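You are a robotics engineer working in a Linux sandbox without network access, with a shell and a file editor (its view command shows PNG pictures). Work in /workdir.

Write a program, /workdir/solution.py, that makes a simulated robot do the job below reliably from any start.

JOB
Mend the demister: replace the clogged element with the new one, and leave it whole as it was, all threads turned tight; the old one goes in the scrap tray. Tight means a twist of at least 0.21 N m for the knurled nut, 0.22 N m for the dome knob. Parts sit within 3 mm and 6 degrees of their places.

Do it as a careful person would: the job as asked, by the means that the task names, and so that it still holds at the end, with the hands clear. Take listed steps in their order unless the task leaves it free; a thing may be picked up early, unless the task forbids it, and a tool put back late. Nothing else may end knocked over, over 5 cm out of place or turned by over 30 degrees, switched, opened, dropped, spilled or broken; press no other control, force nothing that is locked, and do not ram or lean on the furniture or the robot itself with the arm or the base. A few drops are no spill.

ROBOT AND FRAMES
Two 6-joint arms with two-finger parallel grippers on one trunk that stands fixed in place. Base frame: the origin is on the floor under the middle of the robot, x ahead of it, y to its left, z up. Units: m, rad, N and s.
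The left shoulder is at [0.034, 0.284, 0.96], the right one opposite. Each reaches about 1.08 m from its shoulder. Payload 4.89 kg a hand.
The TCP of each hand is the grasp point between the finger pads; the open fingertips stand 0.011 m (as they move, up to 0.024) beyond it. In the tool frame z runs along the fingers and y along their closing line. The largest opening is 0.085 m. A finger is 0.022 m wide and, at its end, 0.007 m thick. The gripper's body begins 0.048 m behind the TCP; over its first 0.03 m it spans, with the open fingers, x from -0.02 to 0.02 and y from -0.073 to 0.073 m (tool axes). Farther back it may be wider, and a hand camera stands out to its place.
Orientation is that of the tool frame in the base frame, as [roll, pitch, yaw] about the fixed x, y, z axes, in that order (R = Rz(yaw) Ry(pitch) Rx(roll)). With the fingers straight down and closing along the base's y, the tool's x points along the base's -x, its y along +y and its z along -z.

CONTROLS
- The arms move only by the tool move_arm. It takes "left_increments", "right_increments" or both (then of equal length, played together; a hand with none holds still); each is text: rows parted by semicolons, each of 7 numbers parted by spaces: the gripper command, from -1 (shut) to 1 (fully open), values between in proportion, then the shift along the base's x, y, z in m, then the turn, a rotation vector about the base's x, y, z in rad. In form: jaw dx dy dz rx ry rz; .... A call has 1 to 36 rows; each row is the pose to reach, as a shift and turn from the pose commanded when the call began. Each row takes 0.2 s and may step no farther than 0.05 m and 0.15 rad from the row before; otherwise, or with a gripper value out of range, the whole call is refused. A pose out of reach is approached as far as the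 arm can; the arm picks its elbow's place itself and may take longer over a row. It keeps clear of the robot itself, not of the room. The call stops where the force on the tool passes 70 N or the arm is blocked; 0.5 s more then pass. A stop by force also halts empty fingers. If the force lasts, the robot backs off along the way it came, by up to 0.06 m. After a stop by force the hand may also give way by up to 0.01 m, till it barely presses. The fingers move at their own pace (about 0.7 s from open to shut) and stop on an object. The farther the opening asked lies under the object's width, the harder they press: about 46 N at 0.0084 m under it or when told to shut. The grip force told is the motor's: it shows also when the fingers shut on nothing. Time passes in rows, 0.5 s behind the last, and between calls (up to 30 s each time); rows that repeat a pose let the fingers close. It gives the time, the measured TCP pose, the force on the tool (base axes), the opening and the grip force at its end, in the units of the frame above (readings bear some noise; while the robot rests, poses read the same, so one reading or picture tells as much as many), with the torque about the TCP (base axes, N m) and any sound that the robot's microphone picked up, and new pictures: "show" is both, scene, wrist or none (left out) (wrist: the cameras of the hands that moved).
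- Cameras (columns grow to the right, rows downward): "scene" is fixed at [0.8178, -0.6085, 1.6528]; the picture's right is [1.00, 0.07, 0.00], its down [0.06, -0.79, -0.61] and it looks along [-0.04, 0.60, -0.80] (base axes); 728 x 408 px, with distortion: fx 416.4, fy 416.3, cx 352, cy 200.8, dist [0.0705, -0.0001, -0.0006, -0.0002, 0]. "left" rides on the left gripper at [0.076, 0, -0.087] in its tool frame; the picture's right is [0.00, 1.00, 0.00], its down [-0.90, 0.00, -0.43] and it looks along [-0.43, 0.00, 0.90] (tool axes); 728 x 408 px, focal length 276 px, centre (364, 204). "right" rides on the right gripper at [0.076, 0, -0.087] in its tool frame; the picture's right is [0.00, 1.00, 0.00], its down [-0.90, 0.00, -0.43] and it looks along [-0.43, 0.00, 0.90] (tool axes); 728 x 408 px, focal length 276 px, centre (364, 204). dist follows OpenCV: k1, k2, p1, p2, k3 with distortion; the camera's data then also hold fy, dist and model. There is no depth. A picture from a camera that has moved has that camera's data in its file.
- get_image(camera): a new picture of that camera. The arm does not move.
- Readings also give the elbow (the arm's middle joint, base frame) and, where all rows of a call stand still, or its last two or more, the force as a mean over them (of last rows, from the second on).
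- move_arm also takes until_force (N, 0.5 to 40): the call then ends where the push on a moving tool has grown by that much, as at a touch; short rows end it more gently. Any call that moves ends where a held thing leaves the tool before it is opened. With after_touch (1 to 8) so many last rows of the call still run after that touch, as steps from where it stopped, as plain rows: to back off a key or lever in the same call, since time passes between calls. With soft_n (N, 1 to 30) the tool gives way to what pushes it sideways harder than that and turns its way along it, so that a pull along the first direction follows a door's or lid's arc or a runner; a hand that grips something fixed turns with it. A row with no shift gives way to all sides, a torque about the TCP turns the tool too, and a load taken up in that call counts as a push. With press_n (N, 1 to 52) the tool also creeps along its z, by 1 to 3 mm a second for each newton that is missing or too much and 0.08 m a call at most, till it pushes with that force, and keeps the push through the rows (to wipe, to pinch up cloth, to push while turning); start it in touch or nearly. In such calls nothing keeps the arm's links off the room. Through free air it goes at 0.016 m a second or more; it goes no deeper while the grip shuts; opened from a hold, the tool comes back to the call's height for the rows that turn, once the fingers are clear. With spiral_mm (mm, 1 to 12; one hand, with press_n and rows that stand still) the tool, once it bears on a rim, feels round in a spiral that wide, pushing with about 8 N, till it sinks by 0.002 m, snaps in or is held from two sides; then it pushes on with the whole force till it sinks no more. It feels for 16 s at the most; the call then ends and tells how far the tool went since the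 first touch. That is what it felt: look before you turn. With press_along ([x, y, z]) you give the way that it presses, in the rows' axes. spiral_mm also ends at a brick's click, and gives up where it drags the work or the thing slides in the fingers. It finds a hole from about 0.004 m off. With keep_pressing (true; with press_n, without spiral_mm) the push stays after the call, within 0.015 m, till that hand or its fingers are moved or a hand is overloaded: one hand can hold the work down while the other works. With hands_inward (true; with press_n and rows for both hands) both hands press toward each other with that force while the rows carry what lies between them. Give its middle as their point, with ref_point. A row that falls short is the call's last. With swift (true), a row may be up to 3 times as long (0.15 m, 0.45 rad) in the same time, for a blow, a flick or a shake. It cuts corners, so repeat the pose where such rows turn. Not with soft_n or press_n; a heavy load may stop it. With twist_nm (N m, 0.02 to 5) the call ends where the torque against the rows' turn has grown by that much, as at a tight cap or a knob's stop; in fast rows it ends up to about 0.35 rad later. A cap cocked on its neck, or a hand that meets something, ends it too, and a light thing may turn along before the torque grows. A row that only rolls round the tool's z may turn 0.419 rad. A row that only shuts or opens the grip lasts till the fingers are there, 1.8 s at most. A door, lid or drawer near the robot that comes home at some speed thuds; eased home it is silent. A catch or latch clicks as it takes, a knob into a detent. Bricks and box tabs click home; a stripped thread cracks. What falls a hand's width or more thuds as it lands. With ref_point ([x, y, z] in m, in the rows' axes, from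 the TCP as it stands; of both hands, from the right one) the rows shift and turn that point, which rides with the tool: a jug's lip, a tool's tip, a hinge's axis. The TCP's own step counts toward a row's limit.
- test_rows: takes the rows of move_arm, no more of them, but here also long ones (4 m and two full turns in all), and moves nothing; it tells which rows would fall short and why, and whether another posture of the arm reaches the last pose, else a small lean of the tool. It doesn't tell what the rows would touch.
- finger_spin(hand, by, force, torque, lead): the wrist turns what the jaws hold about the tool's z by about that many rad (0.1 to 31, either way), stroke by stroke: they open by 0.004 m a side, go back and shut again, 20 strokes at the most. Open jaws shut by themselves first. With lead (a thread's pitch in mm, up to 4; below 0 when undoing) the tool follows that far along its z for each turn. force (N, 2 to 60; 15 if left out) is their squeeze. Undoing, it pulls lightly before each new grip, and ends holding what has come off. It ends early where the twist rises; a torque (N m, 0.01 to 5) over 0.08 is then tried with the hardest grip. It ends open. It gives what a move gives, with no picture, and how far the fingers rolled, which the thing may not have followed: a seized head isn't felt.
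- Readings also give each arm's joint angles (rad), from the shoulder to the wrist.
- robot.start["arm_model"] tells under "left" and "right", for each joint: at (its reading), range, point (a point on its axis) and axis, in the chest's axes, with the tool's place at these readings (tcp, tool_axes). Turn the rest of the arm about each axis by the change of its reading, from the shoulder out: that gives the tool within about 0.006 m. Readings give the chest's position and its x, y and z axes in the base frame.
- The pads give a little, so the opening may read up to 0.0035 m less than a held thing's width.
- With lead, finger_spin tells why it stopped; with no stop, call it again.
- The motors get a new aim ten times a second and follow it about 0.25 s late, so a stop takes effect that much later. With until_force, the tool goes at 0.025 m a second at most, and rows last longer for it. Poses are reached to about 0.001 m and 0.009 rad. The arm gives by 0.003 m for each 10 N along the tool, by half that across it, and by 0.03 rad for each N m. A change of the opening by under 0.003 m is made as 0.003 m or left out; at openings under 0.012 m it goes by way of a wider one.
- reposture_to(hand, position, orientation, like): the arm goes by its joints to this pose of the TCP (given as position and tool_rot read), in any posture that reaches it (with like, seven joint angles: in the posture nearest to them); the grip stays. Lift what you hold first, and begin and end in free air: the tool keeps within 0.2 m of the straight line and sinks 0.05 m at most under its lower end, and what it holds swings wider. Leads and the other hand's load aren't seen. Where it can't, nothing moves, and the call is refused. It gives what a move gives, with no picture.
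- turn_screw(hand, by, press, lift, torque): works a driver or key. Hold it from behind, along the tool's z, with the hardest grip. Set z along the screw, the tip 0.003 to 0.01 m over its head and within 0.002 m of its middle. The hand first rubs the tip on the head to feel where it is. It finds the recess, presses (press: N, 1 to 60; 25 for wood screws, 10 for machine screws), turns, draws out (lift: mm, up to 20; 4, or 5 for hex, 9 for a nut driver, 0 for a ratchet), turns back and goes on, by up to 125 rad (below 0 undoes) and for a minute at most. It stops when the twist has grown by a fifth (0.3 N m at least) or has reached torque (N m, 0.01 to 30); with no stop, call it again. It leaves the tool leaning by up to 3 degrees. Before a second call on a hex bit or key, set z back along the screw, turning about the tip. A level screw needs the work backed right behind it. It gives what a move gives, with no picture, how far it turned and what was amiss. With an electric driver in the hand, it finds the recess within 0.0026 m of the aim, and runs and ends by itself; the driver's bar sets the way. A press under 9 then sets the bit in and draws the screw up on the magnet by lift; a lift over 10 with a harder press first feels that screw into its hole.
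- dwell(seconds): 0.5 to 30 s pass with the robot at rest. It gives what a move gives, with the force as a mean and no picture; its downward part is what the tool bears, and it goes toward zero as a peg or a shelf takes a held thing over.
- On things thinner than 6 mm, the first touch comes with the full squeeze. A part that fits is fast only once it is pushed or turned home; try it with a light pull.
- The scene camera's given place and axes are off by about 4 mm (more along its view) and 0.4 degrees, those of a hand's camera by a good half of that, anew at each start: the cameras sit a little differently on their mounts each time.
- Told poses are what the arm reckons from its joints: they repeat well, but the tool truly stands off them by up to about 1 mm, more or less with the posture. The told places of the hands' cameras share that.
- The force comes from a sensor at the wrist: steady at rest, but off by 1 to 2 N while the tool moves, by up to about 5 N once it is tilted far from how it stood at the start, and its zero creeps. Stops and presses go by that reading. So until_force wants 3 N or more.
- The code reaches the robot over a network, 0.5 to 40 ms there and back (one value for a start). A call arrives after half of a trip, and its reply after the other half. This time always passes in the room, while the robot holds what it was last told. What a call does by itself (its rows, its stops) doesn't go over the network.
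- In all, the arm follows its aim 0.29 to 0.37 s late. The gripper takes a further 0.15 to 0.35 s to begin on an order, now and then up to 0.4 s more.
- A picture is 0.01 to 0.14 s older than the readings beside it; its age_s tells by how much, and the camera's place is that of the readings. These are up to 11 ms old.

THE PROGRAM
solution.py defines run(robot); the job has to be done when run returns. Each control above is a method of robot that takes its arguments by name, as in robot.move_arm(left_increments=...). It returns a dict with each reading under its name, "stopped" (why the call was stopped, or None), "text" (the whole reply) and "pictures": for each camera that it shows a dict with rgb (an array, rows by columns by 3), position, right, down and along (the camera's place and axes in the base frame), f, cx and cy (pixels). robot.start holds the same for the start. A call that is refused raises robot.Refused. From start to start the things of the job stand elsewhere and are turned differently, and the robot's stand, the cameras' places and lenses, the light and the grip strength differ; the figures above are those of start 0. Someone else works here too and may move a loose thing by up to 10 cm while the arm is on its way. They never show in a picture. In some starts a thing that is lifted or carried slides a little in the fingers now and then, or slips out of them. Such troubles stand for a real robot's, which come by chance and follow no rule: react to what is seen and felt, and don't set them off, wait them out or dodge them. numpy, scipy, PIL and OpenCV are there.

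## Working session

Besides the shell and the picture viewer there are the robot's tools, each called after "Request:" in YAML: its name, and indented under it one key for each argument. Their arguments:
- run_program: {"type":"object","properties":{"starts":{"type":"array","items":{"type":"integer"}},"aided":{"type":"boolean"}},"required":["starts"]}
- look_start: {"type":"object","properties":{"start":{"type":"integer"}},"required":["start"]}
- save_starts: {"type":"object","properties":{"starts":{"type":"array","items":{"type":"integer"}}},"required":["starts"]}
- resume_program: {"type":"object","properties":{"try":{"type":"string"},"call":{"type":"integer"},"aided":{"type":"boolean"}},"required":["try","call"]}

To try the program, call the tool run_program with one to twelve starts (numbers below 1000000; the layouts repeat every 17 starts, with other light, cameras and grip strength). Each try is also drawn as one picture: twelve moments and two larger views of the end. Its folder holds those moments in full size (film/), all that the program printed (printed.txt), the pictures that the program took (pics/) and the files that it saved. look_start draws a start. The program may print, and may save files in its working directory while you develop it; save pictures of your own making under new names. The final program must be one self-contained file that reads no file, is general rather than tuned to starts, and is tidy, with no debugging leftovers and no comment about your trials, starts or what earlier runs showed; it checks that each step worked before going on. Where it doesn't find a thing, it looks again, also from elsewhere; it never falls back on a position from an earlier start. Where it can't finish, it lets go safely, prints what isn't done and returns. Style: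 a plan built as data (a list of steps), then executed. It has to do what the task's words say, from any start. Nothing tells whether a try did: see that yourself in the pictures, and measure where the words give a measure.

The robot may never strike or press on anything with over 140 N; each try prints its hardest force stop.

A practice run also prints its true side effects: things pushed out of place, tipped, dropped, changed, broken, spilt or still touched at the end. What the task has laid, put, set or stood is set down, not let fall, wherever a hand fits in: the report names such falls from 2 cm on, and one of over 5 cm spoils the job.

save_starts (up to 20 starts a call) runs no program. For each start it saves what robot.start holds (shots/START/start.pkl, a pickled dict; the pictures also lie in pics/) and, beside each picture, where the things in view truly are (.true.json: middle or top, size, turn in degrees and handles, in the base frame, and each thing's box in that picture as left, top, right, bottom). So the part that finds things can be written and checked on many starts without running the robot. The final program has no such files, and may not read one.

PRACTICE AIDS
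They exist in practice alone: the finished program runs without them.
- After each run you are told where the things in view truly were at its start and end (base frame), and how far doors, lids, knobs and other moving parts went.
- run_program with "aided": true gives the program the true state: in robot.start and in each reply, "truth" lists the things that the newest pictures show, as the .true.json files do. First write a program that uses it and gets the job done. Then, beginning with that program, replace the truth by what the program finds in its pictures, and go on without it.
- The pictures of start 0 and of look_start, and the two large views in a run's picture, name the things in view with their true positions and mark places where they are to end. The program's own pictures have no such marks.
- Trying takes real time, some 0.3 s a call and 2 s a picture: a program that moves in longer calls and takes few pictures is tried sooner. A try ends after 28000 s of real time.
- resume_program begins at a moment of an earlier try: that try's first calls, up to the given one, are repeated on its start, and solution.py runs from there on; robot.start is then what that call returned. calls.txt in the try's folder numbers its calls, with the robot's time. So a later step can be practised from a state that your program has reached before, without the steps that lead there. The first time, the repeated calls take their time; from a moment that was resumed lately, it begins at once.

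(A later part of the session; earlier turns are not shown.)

```bash
cd /workdir; cat src/f_job.py
```

```text
# ---------------------------------------------------------------- what is where

BENCH_GUESS = 0.74
THREAD_TURNS = 6.2
YAWS = np.linspace(-np.pi, np.pi, 48, endpoint=False)


@dataclass
class Part:
    """A loose part: how it is handled, and where it is."""
    name: str
    shape: Shape
    seat: float                 # its foot over the cup's floor, when in place
    grip: float                 # the TCP over its foot, when it is taken upright
    band: float                 # where along its axis it is taken when it is tipped over
    lean: float = 0.0
    pitch: float = 0.0
    leans: tuple = (-0.87, 0.66)    # how far the hand may lean at the bench to turn it up
    place: str = "demister"     # or "bench", "tray", "hand", "lost"
    foot: np.ndarray = None
    axis: np.ndarray = None

    @property
    def tipped(self):
        return self.axis[2] < 0.98

    @property
    def width(self):
        """What the fingers close on."""
        return 2 * self.shape.radius_at(self.band if self.tipped else self.grip - 0.018)

    @property
    def opening(self):
        return self.width + 0.017

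    @property
    def rest(self):
        """Its foot over the cup's floor, when it has only been slipped over the stud."""
        return self.seat + THREAD_TURNS * self.pitch


class Room:
    """What is known of the bench and the things on it."""

    def __init__(self):
        self.parts = {part.name: part for part in (
            Part("dome knob", KNOB, 0.100, 0.0275, 0.0105, pitch=0.001),
            Part("dome", DOME, 0.0, 0.106, 0.0995),
            Part("knurled nut", NUT, 0.058, 0.0275, 0.0095, pitch=0.00125),
            Part("clamp plate", PLATE, 0.044, 0.0295, 0.0015, leans=(-1.25, 0.66)),
            Part("clogged element", ELEMENT, 0.0, 0.037, 0.022, lean=-0.6),
            Part("new element", ELEMENT, 0.0, 0.037, 0.022, lean=-0.6, place="lost"))}
        self.cup = None             # the middle of the cup's floor, on the stud's axis
        self.bench = self.tray = self.tray_yaw = None

    def transit(self, part=None):
        """The TCP's height at which the hand, with a part in it, passes over the demister."""
        return self.cup[2] + max(CLOSED.height + 0.04, STUD_TOP + 0.02 + (part.grip if part else 0.0))

    def posts(self, but=None):
        """Upright cylinders (x, y, radius, top) that cover the known things."""
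        posts = [(*self.cup[:2], r, self.cup[2] + top) for r, top in ((0.075, -0.015), (0.05, 0.009), (0.004, STUD_TOP))]
        for part in self.parts.values():
            if part.place not in ("hand", "lost") and part is not but:
                posts += [(*(part.foot + z * part.axis)[:2], r, (part.foot + z * part.axis)[2])
                          for r, z in part.shape.profile]
        return np.array(posts)

    def gap_to_posts(self, points):
        return np.min([np.hypot(points[..., 0] - x, points[..., 1] - y) - r for x, y, r, _ in self.posts()], 0)

    def gap_to_tray(self, points):
        """The level distance from points to the tray's wall; below 0 inside the tray."""
        if self.tray is None:
            return np.ones(points.shape[:-1])
        outside = np.abs((points - self.tray) @ turn(self.tray_yaw * UP))[..., :2] - TRAY_HALF
        return np.linalg.norm(np.maximum(outside, 0.0), axis=-1) + np.minimum(outside.max(-1), 0.0)

    def gap_to_things(self, points):
        return np.minimum(self.gap_to_posts(points), self.gap_to_tray(points))

    def gaps(self, middles, radii, but=None):
        """How far each of some balls keeps from the things on the bench."""
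        posts = self.posts(but)
        beside = np.linalg.norm(middles[:, None, :2] - posts[:, :2], axis=-1) - posts[:, 2]
        beside = np.column_stack([beside, np.abs(self.gap_to_tray(middles) + 0.003) - 0.004])
        above = middles[:, 2:] - np.r_[posts[:, 3], self.bench.middle[2] + TRAY_RIM]
        gap = np.hypot(np.maximum(beside, 0), np.maximum(above, 0)) + np.minimum(np.maximum(beside, above), 0)
        to_tall = self.bench.lookup(self.bench.tall_gap, middles) + 0.25 * (middles[:, 2] - self.bench.middle[2])
        return np.minimum(gap.min(1), to_tall) - radii

    def vacant_spots(self, part, near, span, step):
        """Spots of the bench about a point where a part may have come to rest."""
        spots = grid_about(at_height(near, self.bench.middle[2]), span, step)
        free = self.gap_to_posts(spots) > min(part.shape.radius, part.shape.height) - 0.025
        free &= np.abs(self.gap_to_tray(spots) + 0.003) > 0.012
        return spots[free & self.bench.lookup(self.bench.top, spots) & (apart(spots, near) < span)]

    def resting_places(self, part, near, span, step):
        """The ways in which a part may rest about a point, on the stud or the bench: an axis and many feet for each."""
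        ways = [(self.vacant_spots(part, near, span, step), (0, *part.shape.tilts))]
        if apart(near, self.cup) < 0.04:
            ways.insert(0, (grid_about(self.cup + part.rest * UP, 0.016, 0.002), (0, 12, 28)))
        return [(axis, spots - part.shape.base(axis)) for spots, tilts in ways for axis in tilted(*tilts) if len(spots)]

    def parking_spots(self, part, shoulder):
        """Bare spots near the demister, well inside the bench's edges and clear of everything; the best first."""
        cells = self.bench.cells
        room = np.minimum(self.bench.distance_to(~self.bench.bare) - 0.015, self.gap_to_things(cells))
        room = np.minimum(room - part.shape.radius, 0.045 + 0.2 * part.shape.height)
        inland, stretch = np.minimum(self.bench.distance_to(~self.bench.top), 0.18), apart(cells, shoulder)
        merit = room + 0.16 * inland - 0.05 * apart(cells, self.cup) - 0.3 * np.maximum(stretch - 0.78, 0.0)
        merit[(room < 0.012) | (stretch > 0.85)] = -np.inf
        while merit.max() > -np.inf:
            spot = cells[np.unravel_index(merit.argmax(), merit.shape)]
            yield spot
            merit[apart(cells, spot) < 0.04] = -np.inf


# ---------------------------------------------------------------- the job

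class Job:
    def __init__(self, robot):
        self.robot = robot
        self.arm = Arm(robot, "right")
        self.room = Room()
        self.mounts = {"right": np.zeros(6), "scene": np.zeros(6)}
        self.views = []             # of the untouched bench
        self.hold = None            # the held part's foot and axis in the tool's frame

    # ------------------------------------------------------------ moving

    def clear_left_arm(self):
        left = Arm(self.robot, "left")
        home = left.shoulder + 0.37 * unit(flat(left.point - left.shoulder)) + 0.24 * UP
        left.move(replace(left.pose, point=home))

    def vantage(self, point, roll=0.0):
        """A high pose from which the hand's camera overlooks a place."""
        outward = flat(point - self.arm.shoulder)
        distance = np.clip(np.linalg.norm(outward) - 0.08, 0.5, 0.78)
        return self.arm.upright(at_height(self.arm.shoulder + distance * unit(outward), BENCH_GUESS + 0.36), roll)

    def clearance(self, pose):
        return self.room.gaps(*self.arm.balls(pose, self.arm.width)).min()

    def travel(self, goal, part=None):
        """Up, across and down to a pose. Where the turn has no reach or room on the way, turn nearer the robot."""
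        arm, height = self.arm, self.room.transit(part)
        if apart(goal.point, arm.aim_point) < 0.012 and len(arm.way(arm.pose, goal, 1.0)) == 1:
            return arm.move(goal)
        route = [arm.pose.at_least(height), goal.at_least(height)]
        way = arm.way(*route)
        if not arm.reaches(*way) or min(map(self.clearance, way)) < min(0.0, *map(self.clearance, route)) - 0.015:
            near = at_height(self.vantage(self.room.cup).point, height + 0.03)
            route[1:1] = [arm.upright(near, np.clip(arm.posture(pose).roll, -2.7, 2.7)) for pose in route]
        arm.move(*route, goal)

    def roomiest(self, poses, part, drawback=lambda pose: 0.0):
        """Of some poses at a part, one with room for the hand, the wrist toward the robot, and little turning."""
        arm = self.arm
        poses = [pose for pose in poses if arm.reaches(pose, pose.at_least(self.room.transit(part)))
                 and arm.posture(pose).forearm[2] > self.room.bench.middle[2] + 0.085]
        if not poses:
            raise Trouble(f"the {part.name} is out of reach")

        def cost(pose):
            crowding = np.sum(np.maximum(0.03 - self.room.gaps(*arm.balls(pose, part.opening), part), 0.0) ** 2)
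            outward = -pose.axes[:, 2] @ unit(flat(pose.point - arm.shoulder))
            return crowding + 6e-4 * outward + 1e-5 * abs(arm.posture(pose).roll - arm.roll_angle) + drawback(pose)
        return min(poses, key=cost)

    # ------------------------------------------------------------ looking

    def look(self, camera="right"):
        picture = self.robot.get_image(camera=camera)["pictures"][camera]
        hand = (self.arm.point, self.arm.axes, self.arm.width) if camera == "right" else None
        return View(picture, self.mounts[camera], hand)

    def other_views(self, point):
        """Views of a place: from where the hand is, then from several poses high above it."""
        yield self.look()
        for roll in (0.0, 1.4, -1.4, 2.6):
            self.travel(self.vantage(point, roll))
            yield self.look()

    def close_views(self, point):
        """Views of a place from three sides, from as near as there is room for."""
        arm, views = self.arm, []
        over, back = at_height(point, self.room.transit()), unit(flat(arm.shoulder - point))
        for roll in sorted((-2.1, 0.0, 2.1), reverse=bool(arm.roll_angle > 0)):
            poses = [arm.upright(over + distance * back, roll) for distance in np.arange(0.0, 0.19, 0.03)]
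            poses = [pose for pose in poses if arm.reaches(pose) and self.clearance(pose) > 0]
            self.travel(poses[0] if poses else self.vantage(point, roll))
            views.append(self.look())
        return views

    def find_demister(self):
        """Spot the dome from afar, and make sure of it from above."""
        def views():
            yield self.look("scene")
            yield self.look()
            for bearing in (0.4, 0.0, 0.8, -0.4):
                self.arm.move(self.vantage(self.arm.shoulder + 0.7 * heading(bearing)))
                yield self.look()

        reach = grid_about(at_height(self.arm.shoulder + 0.65 * heading(0.4), BENCH_GUESS + CUP_FLOOR), 0.45, 0.004)
        for view in views():
            foot, merit = best_place(CLOSED, view, reach)
            if merit > 0.5:
                self.arm.move(self.vantage(foot))
                self.views = [self.look()]
                foot, merit = best_place(CLOSED, self.views[0], grid_about(foot, 0.08, 0.002))
                if merit > 0.6:
                    self.room.cup = fit(CLOSED, self.views, foot, shifts=np.diag([0.01, 0.01, 0.004])).foot
                    return
        raise Trouble("the demister was not found")

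    def measure_demister(self):
        """Look at the demister from all sides; that gives its axis and the camera's true mount."""
        arm, room = self.arm, self.room
        for _ in range(2):
            over, views = room.cup + (CLOSED.height + 0.042) * UP, []
            back = over - 0.04 * unit(flat(over - arm.shoulder))
            for point, roll, lean in ((back, 0.0, 0.6), (over, 0.0, 0.0), (over, -2.1, 0.0), (over, 2.1, 0.0),
                                      (back, 2.6, -0.6)):
                arm.move(replace(arm.upright(point, roll), lean=lean))
                views.append(self.look())
            found = fit(CLOSED, views, room.cup, shifts=np.eye(3) * 0.01, mount_spread=[0.003] * 3 + [0.005] * 3,
                        reaches=(24, 20, 16, 14, 12, 10, 8, 6, 4, 3, 2, 2, 1.5, 1.5))
            room.cup, self.mounts["right"] = found.foot, found.mount
            if found.support > 0.65:
                break
        else:
            raise Trouble("the demister could not be measured")
        self.views[0].set_mount(found.mount)
        self.views += views
        room.bench = Bench(room.cup - CUP_FLOOR * UP)
        for part in room.parts.values():
            part.foot, part.axis = room.cup + part.seat * UP, UP

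    def align_scene_camera(self):
        """Shift the scene camera so that its first picture shows the demister where it was measured."""
        view = View(self.robot.start["pictures"]["scene"])
        foot, merit = best_place(CLOSED, view, grid_about(self.room.cup, 0.04, 0.002))
        if merit > 0.5:
            self.mounts["scene"] = np.r_[(self.room.cup - foot) @ view.axes, STILL]

    def find_new_element(self):
        part = self.room.parts["new element"]
        spots = self.room.vacant_spots(part, self.room.cup, 0.4, 0.002)
        for view in chain(self.views, self.other_views(self.room.cup)):
            foot, merit = best_place(part.shape, view, spots)
            if merit > 0.62:
                part.foot, part.place = foot, "bench"
                return
        raise Trouble("the new element was not found")

    def seek_tray(self, near, span, views):
        more = self.other_views(near)
        while True:
            middle, yaw, merit = find_tray(views, near, span)
            if merit > 0.7:
                self.room.tray, self.room.tray_yaw = middle, yaw
                return
            views = [views[-1], next(more, None)]
            if views[-1] is None:
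                raise Trouble("the scrap tray was not found")

    def chart_bench(self):
        room = self.room
        self.seek_tray(room.bench.middle, 0.36, [self.views[0], self.views[-1]])
        room.bench.chart(self.views, room.gap_to_things(room.bench.cells) < 0.012)

    def seek(self, part):
        """Search for a part about its last place, and look closely at whatever may be it."""
        part.place = "lost"
        ways = self.room.resting_places(part, part.foot, 0.33, 0.003)
        for view in self.other_views(part.foot):
            best, spot = 0.5, None
            for axis, feet in ways:
                foot, merit = best_place(part.shape, view, feet, axis)
                if merit > best:
                    best, spot = merit, foot + part.shape.base(axis)
                if best > 0.65:
                    break
            if spot is not None:
                if self.inspect(part, spot):
                    return
                ways = [(axis, feet[apart(feet + part.shape.base(axis), spot) > 0.02]) for axis, feet in ways]
        raise Trouble(f"the {part.name} was not found")

    def inspect(self, part, spot):
        """Look closely at a spot. Tells whether the part rests there, in whatever way."""
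        part.place = "lost"
        views = self.close_views(spot)
        guesses = [(*max((best_place(part.shape, view, feet, axis) for view in views), key=lambda p: p[1]), axis)
                   for axis, feet in self.room.resting_places(part, spot, 0.02, 0.002)]
< truncated lines 301-359 >
...m.bench.middle[2] + 0.003 - pose.fingertips(part.width), 0.0))

    def choose_grip(self, part):
        """The pose for taking a part. One that is tipped over is taken so that the hand can turn it up far."""
        if part.tipped:
            toward = np.arctan2(part.axis[1], part.axis[0])
            yaws = YAWS if part.axis[2] < -0.95 else (toward, toward + np.pi)
            poses = [self.gripping(part, yaw, lean) for yaw in yaws for lean in np.linspace(*part.leans, 8)]

            def tilt_left(pose):
                lean = righting_lean(part.axis @ pose.axes)
                return 0.002 * abs(lean - np.clip(lean, *part.leans)) + 0.0002 * abs(lean)
            return self.roomiest(poses, part, tilt_left)
        if part.pitch and part.place == "demister":
            return self.arm.upright(part.foot + part.grip * UP, np.pi / 2 - self.arm.ROLL_END)
        return self.roomiest([self.gripping(part, yaw, part.lean) for yaw in YAWS], part)

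    def reach_for(self, part):
        """Bring the open fingers about a part, looking on the way. Tells whether they got there."""
        arm, pose = self.arm, self.choose_grip(part)
        back = -0.05 * pose.axes[:, 2] if part.tipped else 0.05 * UP
        arm.opening = part.opening
        self.travel(replace(pose, point=pose.point + back).at_least(self.room.transit()))
        for offset in (back, STILL):
            goal = replace(pose, point=pose.point + offset)
            touched = np.linalg.norm(goal.point - arm.aim_point) > 0.001 and arm.feel(goal, 5.0)
            if touched or not (self.sight(part) or part.place == "demister"):
                arm.move(replace(arm.pose, point=arm.aim_point + back))
                self.seek(part)
                return False
            if part.pitch and part.place == "demister" and not part.tipped:
                part.foot = at_height(self.room.cup, part.foot[2])
            pose = self.gripping(part, pose.yaw, pose.lean)
        if apart(pose.point, arm.point) > 0.0008:
            arm.move(pose)
        return True

    def grasp(self, part):
        """Shut the fingers on a part. Tells whether they have it."""
        if not self.arm.shut(part.width):
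            self.arm.open(part.opening)
            return False
        self.hold = (part.foot - self.arm.point) @ self.arm.axes * [1, 0, 1], part.axis @ self.arm.axes
        part.place = "hand"
        return True

    def underside(self, part):
        """The height of the held part's lowest point."""
        axes = self.arm.axes
        return (self.arm.point + axes @ self.hold[0] + part.shape.base(axes @ self.hold[1]))[2]

    def take(self, part):
        """Pick a part up from where it is, and lift it to where it can be carried."""
        arm, room = self.arm, self.room
        if part.place == "lost":
            self.seek(part)
        if not any(self.reach_for(part) and self.grasp(part) for _ in range(4)):
            raise Trouble(f"the {part.name} could not be gripped")
        on_stud = apart(part.foot, room.cup) < 0.04
        if on_stud and part.pitch and not part.tipped:
            self.unscrew(part)
        top = arm.pose.at_least(room.transit(part))
        if not on_stud:
            arm.move(top, step=0.025)
        elif arm.feel(top, 15.0):
            raise Trouble(f"the {part.name} is stuck on the stud")
        self.check_hold(part)
        lack = room.cup[2] + STUD_TOP + 0.012 - self.underside(part)
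        if lack > 0:
            arm.move(arm.pose.raised(lack))

    # ------------------------------------------------------------ putting

    def holding(self, part, spot, yaw):
        """The pose that rests the held part on a spot: as near upright as the hand can turn it, or on its side."""
        foot, axis = self.hold
        lean = righting_lean(axis)
        if abs(lean - part.lean) < 0.025:
            lean = part.lean
        if abs(lean - np.clip(lean, *part.leans)) > 0.5 and 90 in part.shape.tilts:
            lean -= np.sign(lean) * np.pi / 2
        pose = Pose(spot, yaw, np.clip(lean, *part.leans))
        return replace(pose, point=spot - pose.axes @ foot - part.shape.base(pose.axes @ axis))

    def resting(self, part, spot):
        return self.roomiest([self.holding(part, spot, yaw) for yaw in YAWS], part)

    def has_room(self, part, spot):
        """Whether the hand can rest the held part on a spot without touching anything else."""
        with suppress(Trouble):
            return self.room.gaps(*self.arm.balls(self.resting(part, spot), part.opening)).min() > 0.003
        return False

    def carry(self, part, spot):
        """Bring the held part over a spot. Gives the yaw to lower it with, and a view from there."""
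        pose = self.resting(part, spot)
        self.travel(pose.at_least(self.arm.aim_point[2]), part)
        return pose.yaw, self.check_hold(part)

    def release(self, part, place, spot):
        """Let go, draw the hand up, and see that the part stands where it was put."""
        self.arm.open(part.opening)
        self.arm.move(self.arm.pose.raised(0.05))
        in_doubt = part.tipped
        part.foot, part.axis = spot, UP
        seen = (not in_doubt and self.sight(part)) or self.inspect(part, spot)
        astray = np.linalg.norm(part.foot - spot) > {"demister": 0.003, "tray": 0.025}.get(place, np.inf)
        if not seen or astray or part.tipped:
            raise Setback("does not stand where it was put")
        part.place = place

    def set_down(self, part, place, spot, yaw):
        """Lower the held part onto a spot and let go. Tells whether the way down was free."""
        arm = self.arm
        self.travel(self.holding(part, spot + 0.025 * UP, yaw), part)
        self.check_hold(part)
        touched = arm.feel(self.holding(part, spot - 0.012 * UP, yaw))
        if not touched or min(self.underside(part), arm.pose.fingertips(arm.width)) > spot[2] + 0.006:
            arm.move(arm.pose.at_least(self.room.transit(part)))
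            return False
        self.release(part, place, spot)
        return True

    def park(self, part):
        bench = self.room.bench
        for spot in self.room.parking_spots(part, self.arm.shoulder):
            if self.has_room(part, spot):
                yaw, view = self.carry(part, spot)
                if bench.looks_free(view, spot, part.shape.radius + 0.012) and self.set_down(part, "bench", spot, yaw):
                    return
                bench.bare &= apart(bench.cells, spot) > part.shape.radius
        raise Trouble(f"there is no room to set the {part.name} down")

    def scrap(self, part):
        room = self.room
        for _ in range(4):
            aim = room.tray
            yaw, view = self.carry(part, aim + TRAY_FLOOR * UP)
            self.seek_tray(aim, 0.14, [self.look("scene"), view])
            if apart(room.tray, aim) < 0.012 and self.set_down(part, "tray", room.tray + TRAY_FLOOR * UP, yaw):
                return
        raise Trouble(f"the {part.name} could not be set in the tray")

    def lower_on_stud(self, part):
        """Slip the held part over the stud, down to its seat or to the start of its thread."""
        arm, cup = self.arm, self.room.cup
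        rest, over = cup[2] + part.rest, cup + (STUD_TOP + 0.01) * UP
        if part.pitch:
            yaw = arm.upright(over, -arm.ROLL_END).yaw
            self.travel(self.holding(part, over + 0.01 * UP, yaw), part)
        else:
            yaw = self.carry(part, at_height(cup, rest))[0]
        for width_mm in (4, 6, 8):
            arm.move(self.holding(part, over, yaw))
            self.check_hold(part)
            arm.move(self.holding(part, over, yaw))
            for _ in range(2):
                arm.feel(arm.pose.raised(rest - 0.008 - self.underside(part)))
                if self.underside(part) > rest + 0.003:
                    arm.spiral(width_mm)
                if self.underside(part) < rest + 0.003:
                    return
            arm.feel(arm.pose.raised(over[2] - self.underside(part)), 15.0)
        self.park(part)
        raise Setback("does not go down the stud")

    def mount_part(self, part):
        self.lower_on_stud(part)
        if part.pitch:
            self.start_thread(part)
            self.run_down(part)
            self.tighten(part)
        self.release(part, "demister", self.room.cup + part.seat * UP)

    # ------------------------------------------------------------ threads

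    def centre_on_grip(self):
        """A grip on a part that is on its thread draws the hand onto the stud's axis; note where that is."""
        line = unit(flat(self.arm.axes[:, 1]))
        self.room.cup = self.room.cup + np.clip((self.arm.point - self.room.cup) @ line, -0.002, 0.002) * line

    def regrip(self, part, roll):
        """Take a new grip on a part that is on the stud, with the last joint at this angle."""
        arm = self.arm
        part.place, part.foot = "demister", at_height(self.room.cup, part.foot[2])
        arm.open(part.width + 0.010)
        arm.move(arm.upright(part.foot + part.grip * UP, arm.roll_angle))
        arm.roll(roll)
        if not self.grasp(part):
            part.place = "lost"
            raise Setback("is not between the fingers")

    def stroke(self, part, to, **options):
        """Turn a part along its thread, and keep count of its height. Tells whether the twist stopped it."""
        self.centre_on_grip()
        angle = self.arm.roll_angle
        stopped = self.arm.roll(to, part.pitch, **options)
        part.foot = part.foot - part.pitch * (self.arm.roll_angle - angle) / (2 * np.pi) * UP
        return stopped

    def unscrew(self, part):
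        """Undo a part stroke by stroke, till it follows a light pull."""
        arm = self.arm
        for stroke in range(11):
            gap = arm.point[2] - part.foot[2]
            self.stroke(part, -arm.ROLL_END, rate=0.4 if stroke else 0.1, pull=0.0025)
            if arm.point[2] - part.foot[2] > gap + 0.0015:
                return
            self.regrip(part, arm.ROLL_END)
        raise Trouble(f"the {part.name} does not come off")

    def start_thread(self, part):
        """Turn the part under a light push till it resists a light pull."""
        arm = self.arm
        part.foot = self.room.cup + part.rest * UP
        if apart(arm.point, part.foot) > 0.0012 or abs(arm.pose.lean) > 0.02:
            self.regrip(part, -arm.ROLL_END)
        for _ in range(3):
            arm.roll(arm.ROLL_END, rate=0.3, press_n=5, twist_nm=0.15)
            before = arm.point[2]
            arm.play([(0.004 * UP, STILL)] * 3)
            if arm.point[2] - before < 0.0012:
                part.foot = part.foot - part.pitch * (arm.roll_angle + arm.ROLL_END) / (2 * np.pi) * UP
                return
            arm.roll(-arm.ROLL_END)
            arm.feel(arm.pose.raised(-0.008))
        part.place = "demister"
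        raise Setback("does not catch its thread")

    def run_down(self, part):
        """Screw a started part down in long strokes, till it is near its seat."""
        stops = 0
        while part.foot[2] > self.room.cup[2] + part.seat + 1.2 * part.pitch:
            self.regrip(part, -self.arm.ROLL_END)
            stops += bool(self.stroke(part, self.arm.ROLL_END, twist_nm=0.12))
            if stops == 2:
                part.place = "demister"
                raise Setback("binds on its thread")
        self.regrip(part, -1.0)

    def tighten(self, part):
        """Turn a part onto its seat and tight. The pads may slip short of the highest torque; the lowest will do."""
        if not any(self.arm.spin(10.0, 0.12, part.pitch) for _ in range(4)):
            raise Trouble(f"the {part.name} does not come to its seat")
        if not any(self.arm.spin(1.2, torque, part.pitch) for torque in (0.36, 0.33, 0.30, 0.27)):
            raise Trouble(f"the {part.name} does not tighten")

    # ------------------------------------------------------------ whole steps

    def transfer(self, name, put):
        """Take a part and put it somewhere. If it gets away, find it, stand it up if need be, and go on."""
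        part = self.room.parts[name]
        for _ in range(8):
            try:
                self.take(part)
                if not part.tipped:
                    return put(self, part)
                self.park(part)
            except Setback as setback:
                print(f"The {name} {setback}; fetching it again.")
                if part.place == "hand":
                    part.place, part.foot = "lost", self.arm.point
                self.arm.open(part.opening)
        raise Trouble(f"the {name} keeps getting away")

    def stand_clear(self):
        self.travel(self.vantage(self.room.cup))

    def let_go(self):
        """Set down what is held, on the bench or else right where it is, and draw the hand up."""
        arm = self.arm
        held = next((part for part in self.room.parts.values() if part.place == "hand"), None)
        with suppress(Trouble, self.robot.Refused):
            if arm.held_width and self.underside(held) > self.room.cup[2] + STUD_TOP:
                self.park(held)
        with suppress(Trouble, self.robot.Refused):
            if arm.held_width:
                arm.feel(arm.pose.raised(self.room.bench.middle[2] - 0.01 - self.underside(held)))
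        with suppress(Trouble, self.robot.Refused):
            arm.open(min(arm.width + 0.016, arm.OPEN))
            arm.move(arm.pose.at_least(BENCH_GUESS + 0.22))


PLAN = [
    ("draw the left arm back", Job.clear_left_arm),
    ("find the demister", Job.find_demister),
    ("measure the demister", Job.measure_demister),
    ("align the scene camera", Job.align_scene_camera),
    ("find the new element", Job.find_new_element),
    ("find the scrap tray and free room", Job.chart_bench),
    ("unscrew the dome knob", Job.transfer, "dome knob", Job.park),
    ("lift the dome off", Job.transfer, "dome", Job.park),
    ("unscrew the knurled nut", Job.transfer, "knurled nut", Job.park),
    ("lift the clamp plate off", Job.transfer, "clamp plate", Job.park),
    ("put the clogged element in the scrap tray", Job.transfer, "clogged element", Job.scrap),
    ("fit the new element", Job.transfer, "new element", Job.mount_part),
    ("fit the clamp plate", Job.transfer, "clamp plate", Job.mount_part),
    ("screw the knurled nut tight", Job.transfer, "knurled nut", Job.mount_part),
    ("fit the dome", Job.transfer, "dome", Job.mount_part),
    ("screw the dome knob tight", Job.transfer, "dome knob", Job.mount_part),
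    ("stand clear", Job.stand_clear),
]


def run(robot):
    job = Job(robot)
    for number, (title, action, *arguments) in enumerate(PLAN):
        try:
            action(job, *arguments)
        except (Trouble, robot.Refused) as trouble:
            job.let_go()
            print(f"Stopped: {trouble}. Not done: " + "; ".join(step[0] for step in PLAN[number:]) + ".")
            return
        print(f"Done: {title}.")
```

```bash
cd /workdir; sed -n 293,365p src/f_job.py; cat src/c_vision.py src/d_find.py
```

```text
        raise Trouble(f"the {part.name} was not found")

    def inspect(self, part, spot):
        """Look closely at a spot. Tells whether the part rests there, in whatever way."""
        part.place = "lost"
        views = self.close_views(spot)
        guesses = [(*max((best_place(part.shape, view, feet, axis) for view in views), key=lambda p: p[1]), axis)
                   for axis, feet in self.room.resting_places(part, spot, 0.02, 0.002)]
        least = max([0.4] + [0.7 * merit for _, merit, _ in guesses])
        fits = [fit(part.shape, views, foot, axis, shifts=np.diag([0.003, 0.003, 0.001]),
                    turns=np.diag([0.03, 0.03, 0.2]), reaches=(6, 4, 3, 2, 1.5, 1.5))
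                for foot, merit, axis in guesses if merit > least]
        found = max(fits, key=lambda f: f.evidence, default=None)
        if found is None or found.support < 0.62:
            return False
        part.foot, part.axis = found.foot, found.axis
        middle = found.foot + found.axis * part.shape.height / 2
        if not part.tipped:
            part.foot, part.axis = middle - UP * part.shape.height / 2, UP
        part.place = "demister" if apart(middle, self.room.cup) < 0.03 else "bench"
        return True

    def sight(self, part):
        """Measure a part that rests about where it is thought to. Tells whether it is there."""
        view = self.look()
        foot, merit = best_place(part.shape, view, grid_about(part.foot, 0.012, 0.001), part.axis)
        guess, needed = (foot, 0.55) if merit > 0.45 else (part.foot, 0.7)
        found = fit(part.shape, [view], guess, part.axis, shifts=np.eye(3)[:2] * 0.003)
        if found.support > needed:
            part.foot = found.foot
        return found.support > needed

    def check_hold(self, part):
        """Measure how the held part sits in the fingers. Gives the view, less what the part covers."""
        view, tcp, axes = self.look(), self.arm.point, self.arm.axes
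        x, y, z = axes.T
        foot, axis = tcp + axes @ self.hold[0], axes @ self.hold[1]

        def refined(foot, axis, spread=0.05):
            return fit(part.shape, [view], foot, axis, shifts=(0.002 * x, 0.0005 * y, 0.002 * z), turns=(spread * y,))

        def better(old, new):
            return new if new.support > old.support + 0.08 else old

        found = better(refined(foot, axis, 0.002), refined(foot, axis))
        if found.support < 0.7:
            slides = np.array([a * x + b * z for a in np.arange(-0.012, 0.0121, 0.001)
                               for b in np.arange(-0.012, 0.0201, 0.002)])
            middle = foot + 0.8 * part.shape.height * axis
            for turned in (turn(tilt * y) @ axis for tilt in np.arange(-0.6, 0.61, 0.15)):
                guess, merit = best_place(part.shape, view, middle - 0.8 * part.shape.height * turned + slides, turned)
                if merit > 0.3:
                    found = better(found, refined(guess, turned))
        if found.support > 0.45:
            self.hold = (found.foot - tcp) @ axes, found.axis @ axes
        view.cover(circles(part.shape.profile, found.foot, found.axis, 16))
        return view

    # ------------------------------------------------------------ taking

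    def gripping(self, part, yaw, lean):
        """The pose in which the fingers shut on a part."""
        if not part.tipped:
            return Pose(part.foot + part.grip * UP, yaw, lean)
        pose = Pose(part.foot + part.band * part.axis, yaw, lean)
        pose = replace(pose, point=pose.point - (tip_reach(part.width) - PAD / 2) * pose.axes[:, 2])
        return pose.raised(max(self.room.bench.middle[2] + 0.003 - pose.fingertips(part.width), 0.0))

    def choose_grip(self, part):
        """The pose for taking a part. One that is tipped over is taken so that the hand can turn it up far."""
        if part.tipped:
            toward = np.arctan2(part.axis[1], part.axis[0])
            yaws = YAWS if part.axis[2] < -0.95 else (toward, toward + np.pi)
# ---------------------------------------------------------------- pictures

def tip_reach(width):
    """How far the fingertips stand beyond the TCP at this opening."""
    return np.sqrt(0.0571 ** 2 - (0.0376 - (0.085 - width) / 2) ** 2) - 0.032


class View:
    """A picture with its camera. The mount is the camera's true shift and turn off its told place."""

    def __init__(self, picture, mount=None, hand=None):
        self.picture = picture
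        self.rgb = cv2.GaussianBlur(picture["rgb"].astype(np.float32), (0, 0), 0.6)
        self.size = self.rgb.shape[:2]
        self.hand = hand
        u, _, vt = np.linalg.svd(np.column_stack([picture[k] for k in ("right", "down", "along")]))
        self.told = np.array(picture["position"], float), u @ vt
        self.set_mount(np.zeros(6) if mount is None else mount)

    def set_mount(self, mount):
        self.mount = mount
        self.position, self.axes = self.placed(mount)
        self.blocked = self.gripper_mask()

    def placed(self, mount):
        position, axes = self.told
        return position + axes @ mount[:3], axes @ turn(mount[3:])

    def project(self, points, mount=None):
        position, axes = (self.position, self.axes) if mount is None else self.placed(mount)
        p, lens = (points - position) @ axes, self.picture
        depth = np.maximum(p[..., 2], 1e-3)
        x, y = np.clip(p[..., 0] / depth, -9, 9), np.clip(p[..., 1] / depth, -9, 9)
        if lens.get("dist") is not None:
            k1, k2, p1, p2, k3 = lens["dist"]
            r2 = x * x + y * y
            gain = 1 + r2 * (k1 + r2 * (k2 + r2 * k3))
            x, y = (x * gain + 2 * p1 * x * y + p2 * (r2 + 2 * x * x),
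                    y * gain + 2 * p2 * x * y + p1 * (r2 + 2 * y * y))
        return np.stack([lens["cx"] - 0.5 + lens["f"] * x,
                         lens["cy"] - 0.5 + lens.get("fy", lens["f"]) * y], -1)

    def gripper_mask(self):
        """The pixels that the camera's own gripper covers."""
        mask = np.zeros(self.size, np.uint8)
        if self.hand is not None:
            tcp, axes, width = self.hand
            half, tip = width / 2, tip_reach(width)
            # Each solid is a list of slices: half its depth in x, then y and z, in tool axes.
            finger = [[(0.012, half - 0.0003, tip + 0.001), (0.012, half + 0.009, tip + 0.001),
                       (0.012, half - 0.0003, tip - 0.039), (0.012, half + 0.009, tip - 0.039)],
                      [(0.008, half + 0.004, tip - 0.012), (0.008, half + 0.017, tip - 0.015),
                       (0.015, half + 0.004, tip - 0.04), (0.015, half + 0.03, tip - 0.036)],
                      [(0.02, half - 0.001, tip - 0.04), (0.02, half + 0.032, tip - 0.038),
                       (0.02, 0.006, -0.075), (0.02, half + 0.048, -0.08)]]
            palm = [(0.022, -0.02, -0.046), (0.022, 0.02, -0.046), (0.04, -0.035, -0.08), (0.04, 0.035, -0.08)]
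            for solid in [palm] + finger + [[(x, -y, z) for x, y, z in part] for part in finger]:
                corners = np.array([(s * x, y, z) for x, y, z in solid for s in (-1, 1)])
                pixels = np.round(self.project(tcp + corners @ axes.T)).astype(np.int32)
                cv2.fillConvexPoly(mask, cv2.convexHull(pixels), 1)
        return mask > 0

    def shows(self, pixels, margin=2):
        """Which of these pixels lie in the picture and clear of the gripper."""
        u, v = np.round(pixels[..., 0]).astype(int), np.round(pixels[..., 1]).astype(int)
        rows, columns = self.size
        inside = (u >= margin) & (u < columns - margin) & (v >= margin) & (v < rows - margin)
        return inside & ~self.blocked[np.clip(v, 0, rows - 1), np.clip(u, 0, columns - 1)]

    def read(self, pixels, image=None):
        """The values of the picture, or of an image made from it, at these pixels."""
        image = self.rgb if image is None else image
        where = pixels.reshape(-1, 2).astype(np.float32)
        padded = np.resize(where, (-(-len(where) // 1000), 1000, 2))
        values = cv2.remap(image, padded, None, cv2.INTER_LINEAR, borderMode=cv2.BORDER_REPLICATE)
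        return values.reshape((-1,) + image.shape[2:])[:len(where)].reshape(pixels.shape[:-1] + image.shape[2:])

    def cover(self, points):
        """Leave out the pixels that a solid with these corners covers."""
        mask = np.zeros(self.size, np.uint8)
        cv2.fillConvexPoly(mask, cv2.convexHull(np.round(self.project(points)).astype(np.int32)), 1)
        self.blocked = self.blocked | (mask > 0)

    def painted(self, paint):
        """An image that is 1 where the picture has this kind of colour."""
        r, g, b = np.moveaxis(self.rgb + 4.0, -1, 0)
        light = (r + g + b) / np.median((r + g + b)[~self.blocked])
        yellow = (r > 0.9 * g) & (g > np.where(r < 1.5 * g, 1.4, 1.7) * b)
        red = (r > 1.45 * g) & (r > 1.45 * b) & ~yellow
        return {"red": red, "yellow": yellow, "dark": (light < 0.8) & ~red,
                "pale": (light > 0.6) & ~red & ~yellow}[paint].astype(np.float32)

    def share(self, points, image):
        """The mean of an image over each set of points; what doesn't show counts little."""
        pixels = self.project(points)
        seen = self.shows(pixels)
        return (self.read(pixels, image) * seen).sum(-1) / np.maximum(seen.sum(-1), 0.6 * seen.shape[-1])

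    @cached_property
    def grain(self):
        """The structure tensor (xx, xy, yy), scaled so that a clear edge has a trace near 1."""
        dx, dy = (cv2.Sobel(self.rgb, -1, *order) / 8 for order in ((1, 0), (0, 1)))
        tensor = cv2.GaussianBlur(np.stack([(dx * dx).sum(-1), (dx * dy).sum(-1), (dy * dy).sum(-1)], -1), (0, 0), 0.8)
        return tensor / (tensor[..., :1] + tensor[..., 2:] + 4.0 ** 2)


def circles(pairs, foot, axis, count):
    """Points on circles about an axis, given as (radius, height) pairs."""
    e1, e2 = across(axis)
    a = np.linspace(0, 2 * np.pi, count, endpoint=False)[:, None]
    return np.vstack([foot + z * axis + r * (np.cos(a) * e1 + np.sin(a) * e2) for r, z in pairs])


def hidden(shape, foot, axis, points, eye):
    """Which points a part hides from the eye."""
    steps = np.geomspace(0.001, 0.15, 36)[:, None, None]
    along = points + steps * unit(eye - points) - foot
    z = along @ axis
    off = np.linalg.norm(along - z[..., None] * axis, axis=-1)
    return ((off < shape.radius_at(z) - 1e-4) & (off > shape.bore + 1e-4)).any(0)


def outline(shape, foot, axis, view):
    """Points on the edges that a part turns to a camera, their pixels, and the edges' normals there."""
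    pixel = np.linalg.norm(foot + axis * shape.height - view.position) / view.picture["f"]
    rings = shape.rings + (shape.below if axis[2] < 0.7 else ())
    points = [circles([(r, z)], foot, axis, int(np.clip(2.5 * r / pixel, 24, 120))) for r, z in rings]
    tangents = [unit(np.cross(axis, ring - foot)) for ring in points]
    eye = view.position - foot
    eye = eye - (eye @ axis) * axis
    for (r, low), (r_top, high) in zip(shape.profile, shape.profile[1:]):
        if r == r_top and high - low > 0.008 and np.linalg.norm(eye) > 1.3 * r:
            a = np.arccos(r / np.linalg.norm(eye))
            z = np.linspace(low + 0.002, high - 0.002, int((high - low) / 0.003))[:, None]
            for side in (-a, a):
                points.append(foot + z * axis + r * turn(side * axis) @ unit(eye))
                tangents.append(np.tile(axis, (len(z), 1)))
    points, tangents = np.vstack(points), np.vstack(tangents)
    pixels = view.project(points)
    run = unit(view.project(points + 1e-4 * tangents) - pixels + 1e-12)
    seen = ~hidden(shape, foot, axis, points, view.position)
    return points[seen], pixels[seen], run[seen] @ [[0.0, 1.0], [-1.0, 0.0]]


def nearest_edges(view, pixels, normals, reach):
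    """For each pixel: how far along its normal the best edge lies, and that edge's contrast."""
    offsets = np.arange(-reach - 1.0, reach + 1.01, 0.5)
    line = pixels[:, None] + offsets[:, None] * normals[:, None]
    run = (normals @ [[0.0, -1.0], [1.0, 0.0]])[:, None]
    colour = sum(view.read(line + k * run) for k in (-1.2, 0.0, 1.2)) / 3
    slope = np.linalg.norm(colour[:, 2:] - colour[:, :-2], axis=-1)
    left, middle, right = slope[:, :-2], slope[:, 1:-1], slope[:, 2:]
    offsets = offsets[2:-2]
    merit = np.sqrt(middle) * np.exp(-0.5 * (offsets / (0.8 * reach)) ** 2)
    merit *= (middle >= left) & (middle >= right) & view.shows(line[:, 2:-2])
    best = np.arange(len(pixels)), merit.argmax(1)
    bend = np.minimum(left[best] - 2 * middle[best] + right[best], -1e-6)
    return offsets[best[1]] + 0.25 * (left[best] - right[best]) / bend, middle[best] * (merit[best] > 0)


@dataclass
class Fit:
    foot: np.ndarray
    axis: np.ndarray
    mount: np.ndarray
    support: float      # the share of the outline that lies on an edge of the picture
    count: int          # how many points of the outline showed

    @property
    def evidence(self):
        """Of two outlines that fit equally well, the one that explains more edges has more of this."""
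        return (self.support - 0.55) * self.count


def fit(shape, views, foot, axis=UP, shifts=(), turns=(), mount_spread=None, reaches=(4, 3, 2, 1.5, 1.5)):
    """Lay a part's outline on the edges of some views.

    The part may move along `shifts` and turn about its middle by `turns`; their lengths tell how
    much is to be expected. With `mount_spread` the camera's mount is fitted too.
    """
    rows = [np.r_[s, np.zeros(9)] for s in shifts] + [np.r_[np.zeros(3), t, np.zeros(6)] for t in turns]
    if mount_spread is not None:
        rows += [np.r_[np.zeros(6), m] for m in np.diag(mount_spread)]
    freedom, amount = np.array(rows), np.zeros(len(rows))
    foot0, axis0, mount0 = np.array(foot, float), np.array(axis, float), views[0].mount
    middle = foot0 + axis0 * shape.height * 0.8

    def moved(points, amount):
        x = amount @ freedom
        return middle + x[:3] + (points - middle) @ turn(x[3:6]).T

    def misses(found, amount):
        mount = None if mount_spread is None else mount0 + (amount @ freedom)[6:]
        return np.concatenate([((view.project(moved(points, amount), mount) - edge) * normals).sum(1)
                               for view, points, edge, normals in found])

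    for reach in reaches:
        found, contrasts = [], []
        for view in views:
            edges = outline(shape, foot, axis, view)
            points, pixels, normals = (values[view.shows(edges[1], 6)] for values in edges)
            if len(points) >= 20:
                offset, contrast = nearest_edges(view, pixels, normals, reach)
                x = amount @ freedom
                at_rest = middle + (points - middle - x[:3]) @ turn(x[3:6])
                found.append((view, at_rest, pixels + offset[:, None] * normals, normals))
                contrasts.append(contrast)
        if not found:
            return Fit(np.array(foot, float), axis, mount0, 0.0, 0)
        contrast = np.concatenate(contrasts)
        for _ in range(3):
            miss = misses(found, amount)
            slope = np.column_stack([(misses(found, amount + 1e-3 * e) - miss) / 1e-3 for e in np.eye(len(amount))])
            weight = contrast ** 2 / (contrast ** 2 + 8.0 ** 2) / (1 + (miss / (0.3 * reach)) ** 2)
            amount = amount - np.linalg.solve(slope.T @ (slope * weight[:, None]) + np.eye(len(amount)),
                                              slope.T @ (weight * miss) + amount)
        x = amount @ freedom
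        foot, axis = moved(foot0, amount), turn(x[3:6]) @ axis0
        support = float(np.mean((np.abs(misses(found, amount)) < 0.9) & (contrast > 4.0)))
        if mount_spread is not None:
            for view in views:
                view.set_mount(mount0 + x[6:])
    return Fit(foot, axis, views[0].mount, support, len(contrast))




def grid_about(point, span, step):
    """Places on a level square about a point."""
    ticks = np.arange(-span, span + step / 2, step)
    return point + np.stack(np.meshgrid(ticks, ticks, [0.0], indexing="ij"), -1).reshape(-1, 3)


def best_place(shape, view, feet, axis=UP):
    """Of many places, the one where a part's colour and outline suit a view best, and how well (0 to 1)."""
    if not len(feet):
        return None, 0.0
    inside = [(0.75 * shape.radius_at(z), z) for z in shape.height * np.array([0.15, 0.45, 0.7, 0.97])]
    colour = view.share(feet[:, None] + circles(inside, np.zeros(3), axis, 8), view.painted(shape.paint))
    feet = feet[colour > (0.45 if abs(axis[2]) > 0.7 else 0.2)]
    if not len(feet):
        return None, 0.0
    merit = np.zeros(len(feet))
    tiles = np.unique(np.round(feet[:, :2] / 0.05), axis=0, return_inverse=True)[1].ravel()
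    for tile in range(tiles.max() + 1):
        mine = tiles == tile
        middle = feet[mine].mean(0)
        points, _, normals = outline(shape, middle, axis, view)
        pixels = view.project(feet[mine, None] + points - middle)
        seen = view.shows(pixels)
        xx, xy, yy = np.moveaxis(view.read(pixels, view.grain), -1, 0)
        nx, ny = normals.T
        along = np.maximum((xx - yy) * (nx * nx - ny * ny) + 4 * xy * nx * ny, 0.0)
        merit[mine] = (along * seen).sum(1) / np.maximum(seen.sum(1), 0.7 * len(points))
    return feet[merit.argmax()], float(merit.max())


def find_tray(views, near, span):
    """The middle of the yellow tray on the bench, its turn, and how well that suits the views (0 to 1)."""
    border = np.array([p for t in np.linspace(-1, 1, 7)[1:-1] for p in ((t, -1, 0), (t, 1, 0), (-1, t, 0), (1, t, 0))])
    inner = np.vstack([border * (TRAY_HALF - 0.004), border[::3] * 0.03]) + TRAY_RIM * UP
    outer = border * (TRAY_HALF + 0.006)
    yellow = [cv2.GaussianBlur(view.painted("yellow"), (0, 0), 1.5) for view in views]

    def colour(points):
        """Whether any view shows yellow at these points, and whether any shows them at all."""
        pixels = [view.project(points) for view in views]
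        seen = [view.shows(p) for view, p in zip(views, pixels)]
        return np.max([v.read(p, y) * s for v, p, y, s in zip(views, pixels, yellow, seen)], 0), np.any(seen, 0)

    places = grid_about(near, span, 0.004)
    places = places[colour(places[:, None] + inner)[0].mean(1) > 0.25]
    best = near, 0.0, 0.0
    for yaw in np.arange(0, np.pi / 2, np.pi / 24) if len(places) else ():
        value, seen = colour(places[:, None] + inner @ turn(yaw * UP).T)
        merit = value.sum(1) / np.maximum(seen.sum(1), 0.5 * len(inner))
        around = places[:, None] + outer @ turn(yaw * UP).T
        spill = [np.minimum(*(v.read(p, y) * v.shows(p) for p in (v.project(around), v.project(around + TRAY_RIM * UP))))
                 for v, y in zip(views, yellow)]
        merit -= np.max(spill, 0).mean(1)
        if merit.max() > best[2]:
            best = places[merit > merit.max() - 0.01].mean(0), yaw, float(merit.max())
    return best


class Bench:
    """A map of the bench's top about the demister: where it is bare, and where tall things stand."""
    SPAN, STEP = 0.40, 0.005

    def __init__(self, middle):
        self.middle = middle
        count = int(round(2 * self.SPAN / self.STEP)) + 1
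        self.cells = grid_about(middle, self.SPAN, self.STEP).reshape(count, count, 3)
        self.top = np.ones((count, count), bool)
        self.bare = np.zeros((count, count), bool)
        self.tall_gap = np.ones((count, count))
        self.tone = None

    def lookup(self, image, points):
        index = np.round((points[..., :2] - self.middle[:2] + self.SPAN) / self.STEP).astype(int)
        index = np.clip(index, 0, len(image) - 1)
        return image[index[..., 0], index[..., 1]]

    def distance_to(self, mask):
        return ndimage.distance_transform_edt(~mask) * self.STEP if mask.any() else np.ones(mask.shape)

    def tones(self, view):
        """Which cells show in a view, and their blueness, greenness and light, in units of the bench's spread."""
        pixels = view.project(self.cells)
        r, g, b = np.moveaxis(np.log(view.read(pixels, cv2.GaussianBlur(view.rgb, (0, 0), 1.5)) + 4.0), -1, 0)
        return view.shows(pixels, 4), np.stack([(b - r) / 0.06, (2 * g - r - b) / 0.09, (r + g + b) / 1.5], -1)

    def bare_in(self, view):
        """Which cells show in a view, and which of them have the bench's colour."""
        seen, tones = self.tones(view)
        return seen, seen & (np.abs(tones - self.tone).max(-1) < 1.0)

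    def chart(self, views, known):
        """Draw the map; the first view is from high up. `known` marks the cells under things kept track of."""
        seen, tones = self.tones(views[0])
        self.tone = np.median(tones[seen & ~known & (apart(self.cells, self.middle) < 0.15)], 0)
        self.tone = np.median(tones[self.bare_in(views[0])[1]], 0)
        bare = np.any([self.bare_in(view)[1] for view in views], 0)
        labels, _ = ndimage.label(ndimage.binary_opening(bare | known, iterations=2))
        self.bare = labels == self.lookup(labels, self.middle)
        hull = cv2.convexHull(np.argwhere(self.bare)[:, ::-1].astype(np.int32))
        self.top = cv2.fillConvexPoly(np.zeros(bare.shape, np.uint8), hull, 1) > 0
        self.tall_gap = self.distance_to(ndimage.binary_opening(self.top & ~self.bare, iterations=4))

    def looks_free(self, view, spot, radius):
        """Whether what a view shows of a round patch is bare."""
        seen, bare = self.bare_in(view)
        return (seen & ~bare)[apart(self.cells, spot) < radius].mean() < 0.15
```

```bash
cd /workdir; cat dev/f.sh; cat dev/hook.py; cat dev/t18.py; ls runs | tail -15; dev/f.sh runs/020_start143 425 450 330
```

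```text
#!/bin/bash
awk -v a=$2 -v b=$3 '/^#/{n=substr($1,2)+0} n>=a&&n<=b' /workdir/runs/$1/log.txt | sed 's/stopped in row/STOP/; s/(right hand): the force on the tool changed by as much as was asked.*//; s/<<genexpr>//' | cut -c1-${4:-230}


# ======================= development hook (not part of the program)
import pickle as _pk, time as _tm, traceback as _tb, sys as _sys
np.set_printoptions(precision=4, suppress=True, linewidth=250)
_log = None
def _say(*a):
    global _log
    if _log is None: _log = open('log.txt', 'w')
    print(*a, file=_log, flush=True)
def _where():
    f = _sys._getframe(2); names = []
    while f:
        if f.f_code.co_name not in ('run', '_run', 'play', 'follow', 'call', '<module>', '_run_code', '_run_module_as_main', 'w', 'run_path', '_run_module_code'): names.append(f.f_code.co_name)
        f = f.f_back
    return '<'.join(names[:4])
class _Spy:
    def __init__(s, r): s.r = r; s.start = r.start; s.Refused = r.Refused; s.last = r.start; s.n = 0; s.t0 = _tm.time(); s.seen = {}
    def __getattr__(s, name):
        def call(**kw):
            s.n += 1
            out = getattr(s.r, name)(**kw)
            if name == 'get_image':
                l = s.last
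                d = dict(out, p=np.array(l['right_position']), R=Rotation.from_euler('xyz', l['right_tool_rot']).as_matrix(), w=l['right_gripper_width'], where=_where(), mount=_JOB[0].mounts[kw['camera']] if _JOB else None)
                _pk.dump(d, open('v%03d.pkl' % s.n, 'wb'))
                news = []
                for t in out.get('truth', []):
                    if 'centre' in t and 'foot_top_z' in t or t['name'] == 'scrap tray' and 'top' in t:
                        key = (t.get('centre', t.get('top')), t.get('tilt'), t.get('yaw'))
                        if s.seen.get((t['name'], 'top' in t)) != key: news.append('%s %s tilt %s yaw %s' % (t['name'], *key))
                        s.seen[t['name'], 'top' in t] = key
                _say('#%d PIC %s %s | %s' % (s.n, kw['camera'], _where(), '; '.join(news)))
            else:
                s.last = out
                opts = {k: v for k, v in kw.items() if 'increments' not in k}
                extra = [x for x in out['text'].split('\n') if x and not x.startswith(('left_', 'right_', 'time_s', 'chest', 'right joints'))]
                _say('#%d t%.0f rt%.0f %s %s p%s q6 %.2f F%s Tz %.2f w %.4f g%.0f %s' % (s.n, out['time_s'], _tm.time() - s.t0, _where(), opts or '', out['right_position'], out['right_joint angles'][6], out['right_wrist_force'], out['right_torque'][2], out['right_gripper_width'], out['right_finger_force'], ' / '.join(e[:150] for e in extra)))
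            return out
        return call
_JOB = []
def _wrap(name, fmt):
    f = globals()[name]
    def w(*a, **k):
        r = f(*a, **k); _say('      ', name, fmt(r, a)); return r
    globals()[name] = w
_wrap('fit', lambda r, a: 'foot %s axis %s support %.2f n %d' % (r.foot, r.axis, r.support, r.count))
_bp = best_place
def best_place(shape, view, feet, axis=UP):
    r = _bp(shape, view, feet, axis)
    if _sys._getframe(1).f_code.co_name not in ('seek', '<genexpr>', 'check_hold') or r[1] > 0.5 and _sys._getframe(1).f_code.co_name == 'seek': _say('       best_place', '%s %.2f' % r, axis)
    return r
_wrap('find_tray', lambda r, a: '%s %.2f %.2f' % r)
_init = Job.__init__
def _jinit(s, r): _init(s, r); _JOB.append(s)
Job.__init__ = _jinit
_dinit = Setback.__init__
def _dropped(s, *a):
    _dinit(s, *a); _say('!!!! DROPPED', a, _where())
    r = _JOB[0].robot; r.get_image(camera='scene'); r.get_image(camera='right')
Setback.__init__ = _dropped
_run = run
def _stepped(i, step):
    def w(job, *a):
        _say('==== STEP', i, step[0], 'call', job.robot.n)
        r = job.room
        _pk.dump(dict(cup=r.cup, tray=r.tray, tray_yaw=r.tray_yaw, mount=job.mounts['right'], parts={n: (p.place, p.foot, p.axis) for n, p in r.parts.items()}, bench=r.bench and r.bench.__dict__, aim=(job.arm.aim_point, job.arm.aim_axes, job.arm.opening)), open('state%02d.pkl' % i, 'wb'))
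        return step[1](job, *a)
    return (step[0], w, *step[2:])
PLAN = [_stepped(i, s) for i, s in enumerate(PLAN)]
def run(robot):
    try: _run(_Spy(robot))
    except Exception:
        _say(_tb.format_exc()); raise
exec(open('/workdir/dev/vt.py').read())
cases=pickle.load(open('dev/cases.pkl','rb'))
names=["dome knob", "dome", "knurled nut", "clamp plate", "clogged element", "new element"]
st0=pickle.load(open(sorted(glob.glob('shots/*/start.pkl'))[0],'rb'))
class R: start=st0
def L(f):
    r=pickle.load(open(f,'rb')); return loadv(f,r['mount'])
def mkjob(f):
    st=pickle.load(open(f,'rb')); job=Job(R); r=job.room
    r.cup,r.tray,r.tray_yaw=st['cup'],st['tray'],st['tray_yaw']; r.bench=Bench(st['bench']['middle']); r.bench.__dict__.update(st['bench'])
    if 'top' not in st['bench']:
        r.bench.top=cv2.fillConvexPoly(np.zeros(r.bench.bare.shape,np.uint8),cv2.convexHull(np.argwhere(r.bench.bare)[:,::-1].astype(np.int32)),1)>0
    for n,(pl,f,a) in st['parts'].items(): p=r.parts[n]; p.place,p.foot,p.axis=pl,f,a
    return job
if __name__=='__main__':
  sel=[int(a) for a in sys.argv[1:]]
  for i,c in enumerate(cases):
    if sel and i not in sel or len(c['views'])<7: continue
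    t=c['truth']; job=mkjob(c['dir']+'/state%02d.pkl'%(4+names.index(c['name']))); part=job.room.parts[c['name']]
    part.foot=c['at']; log=[]; centre=np.array(t['centre'])
    def ov(p):
        for k,f in enumerate(c['views'][:3]): log.append('v%d'%k); yield L(f)
    job.other_views=ov
    def cv(spot):
        log.append('off%.0f'%(1000*apart(spot,centre)))
        return [L(f) for f in c['views'][4:7]]
    job.close_views=cv
    t0=time.time()
    try:
        job.seek(part); res='tilt %.0f err %s %s'%(np.degrees(np.arccos(part.axis[2])),((part.foot+part.axis*part.shape.height/2-centre)*1000).round(1),part.place)
        try:
            p=job.choose_grip(part); l=righting_lean(part.axis@p.axes)
            if part.tipped: res+=' lean %.2f left %.2f gap %.3f'%(p.lean,abs(l-np.clip(l,*LEANS)),job.room.gaps(*job.arm.balls(p,part.opening),part).min())
        except Trouble as e: res+=' '+str(e)
    except Trouble as e: res='FAIL'
    print(i,c['name'],t['tilt'],' '.join(log),res,'%.1fs'%(time.time()-t0),flush=True)
019_start128
019_start129
019_start130
020_start131
020_start132
020_start133
020_start134
020_start135
020_start136
020_start137
020_start138
020_start140
020_start143
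020_start146
020_start147awk: fatal: cannot open file `/workdir/runs/runs/020_start143/log.txt' for reading: No such file or directory
```

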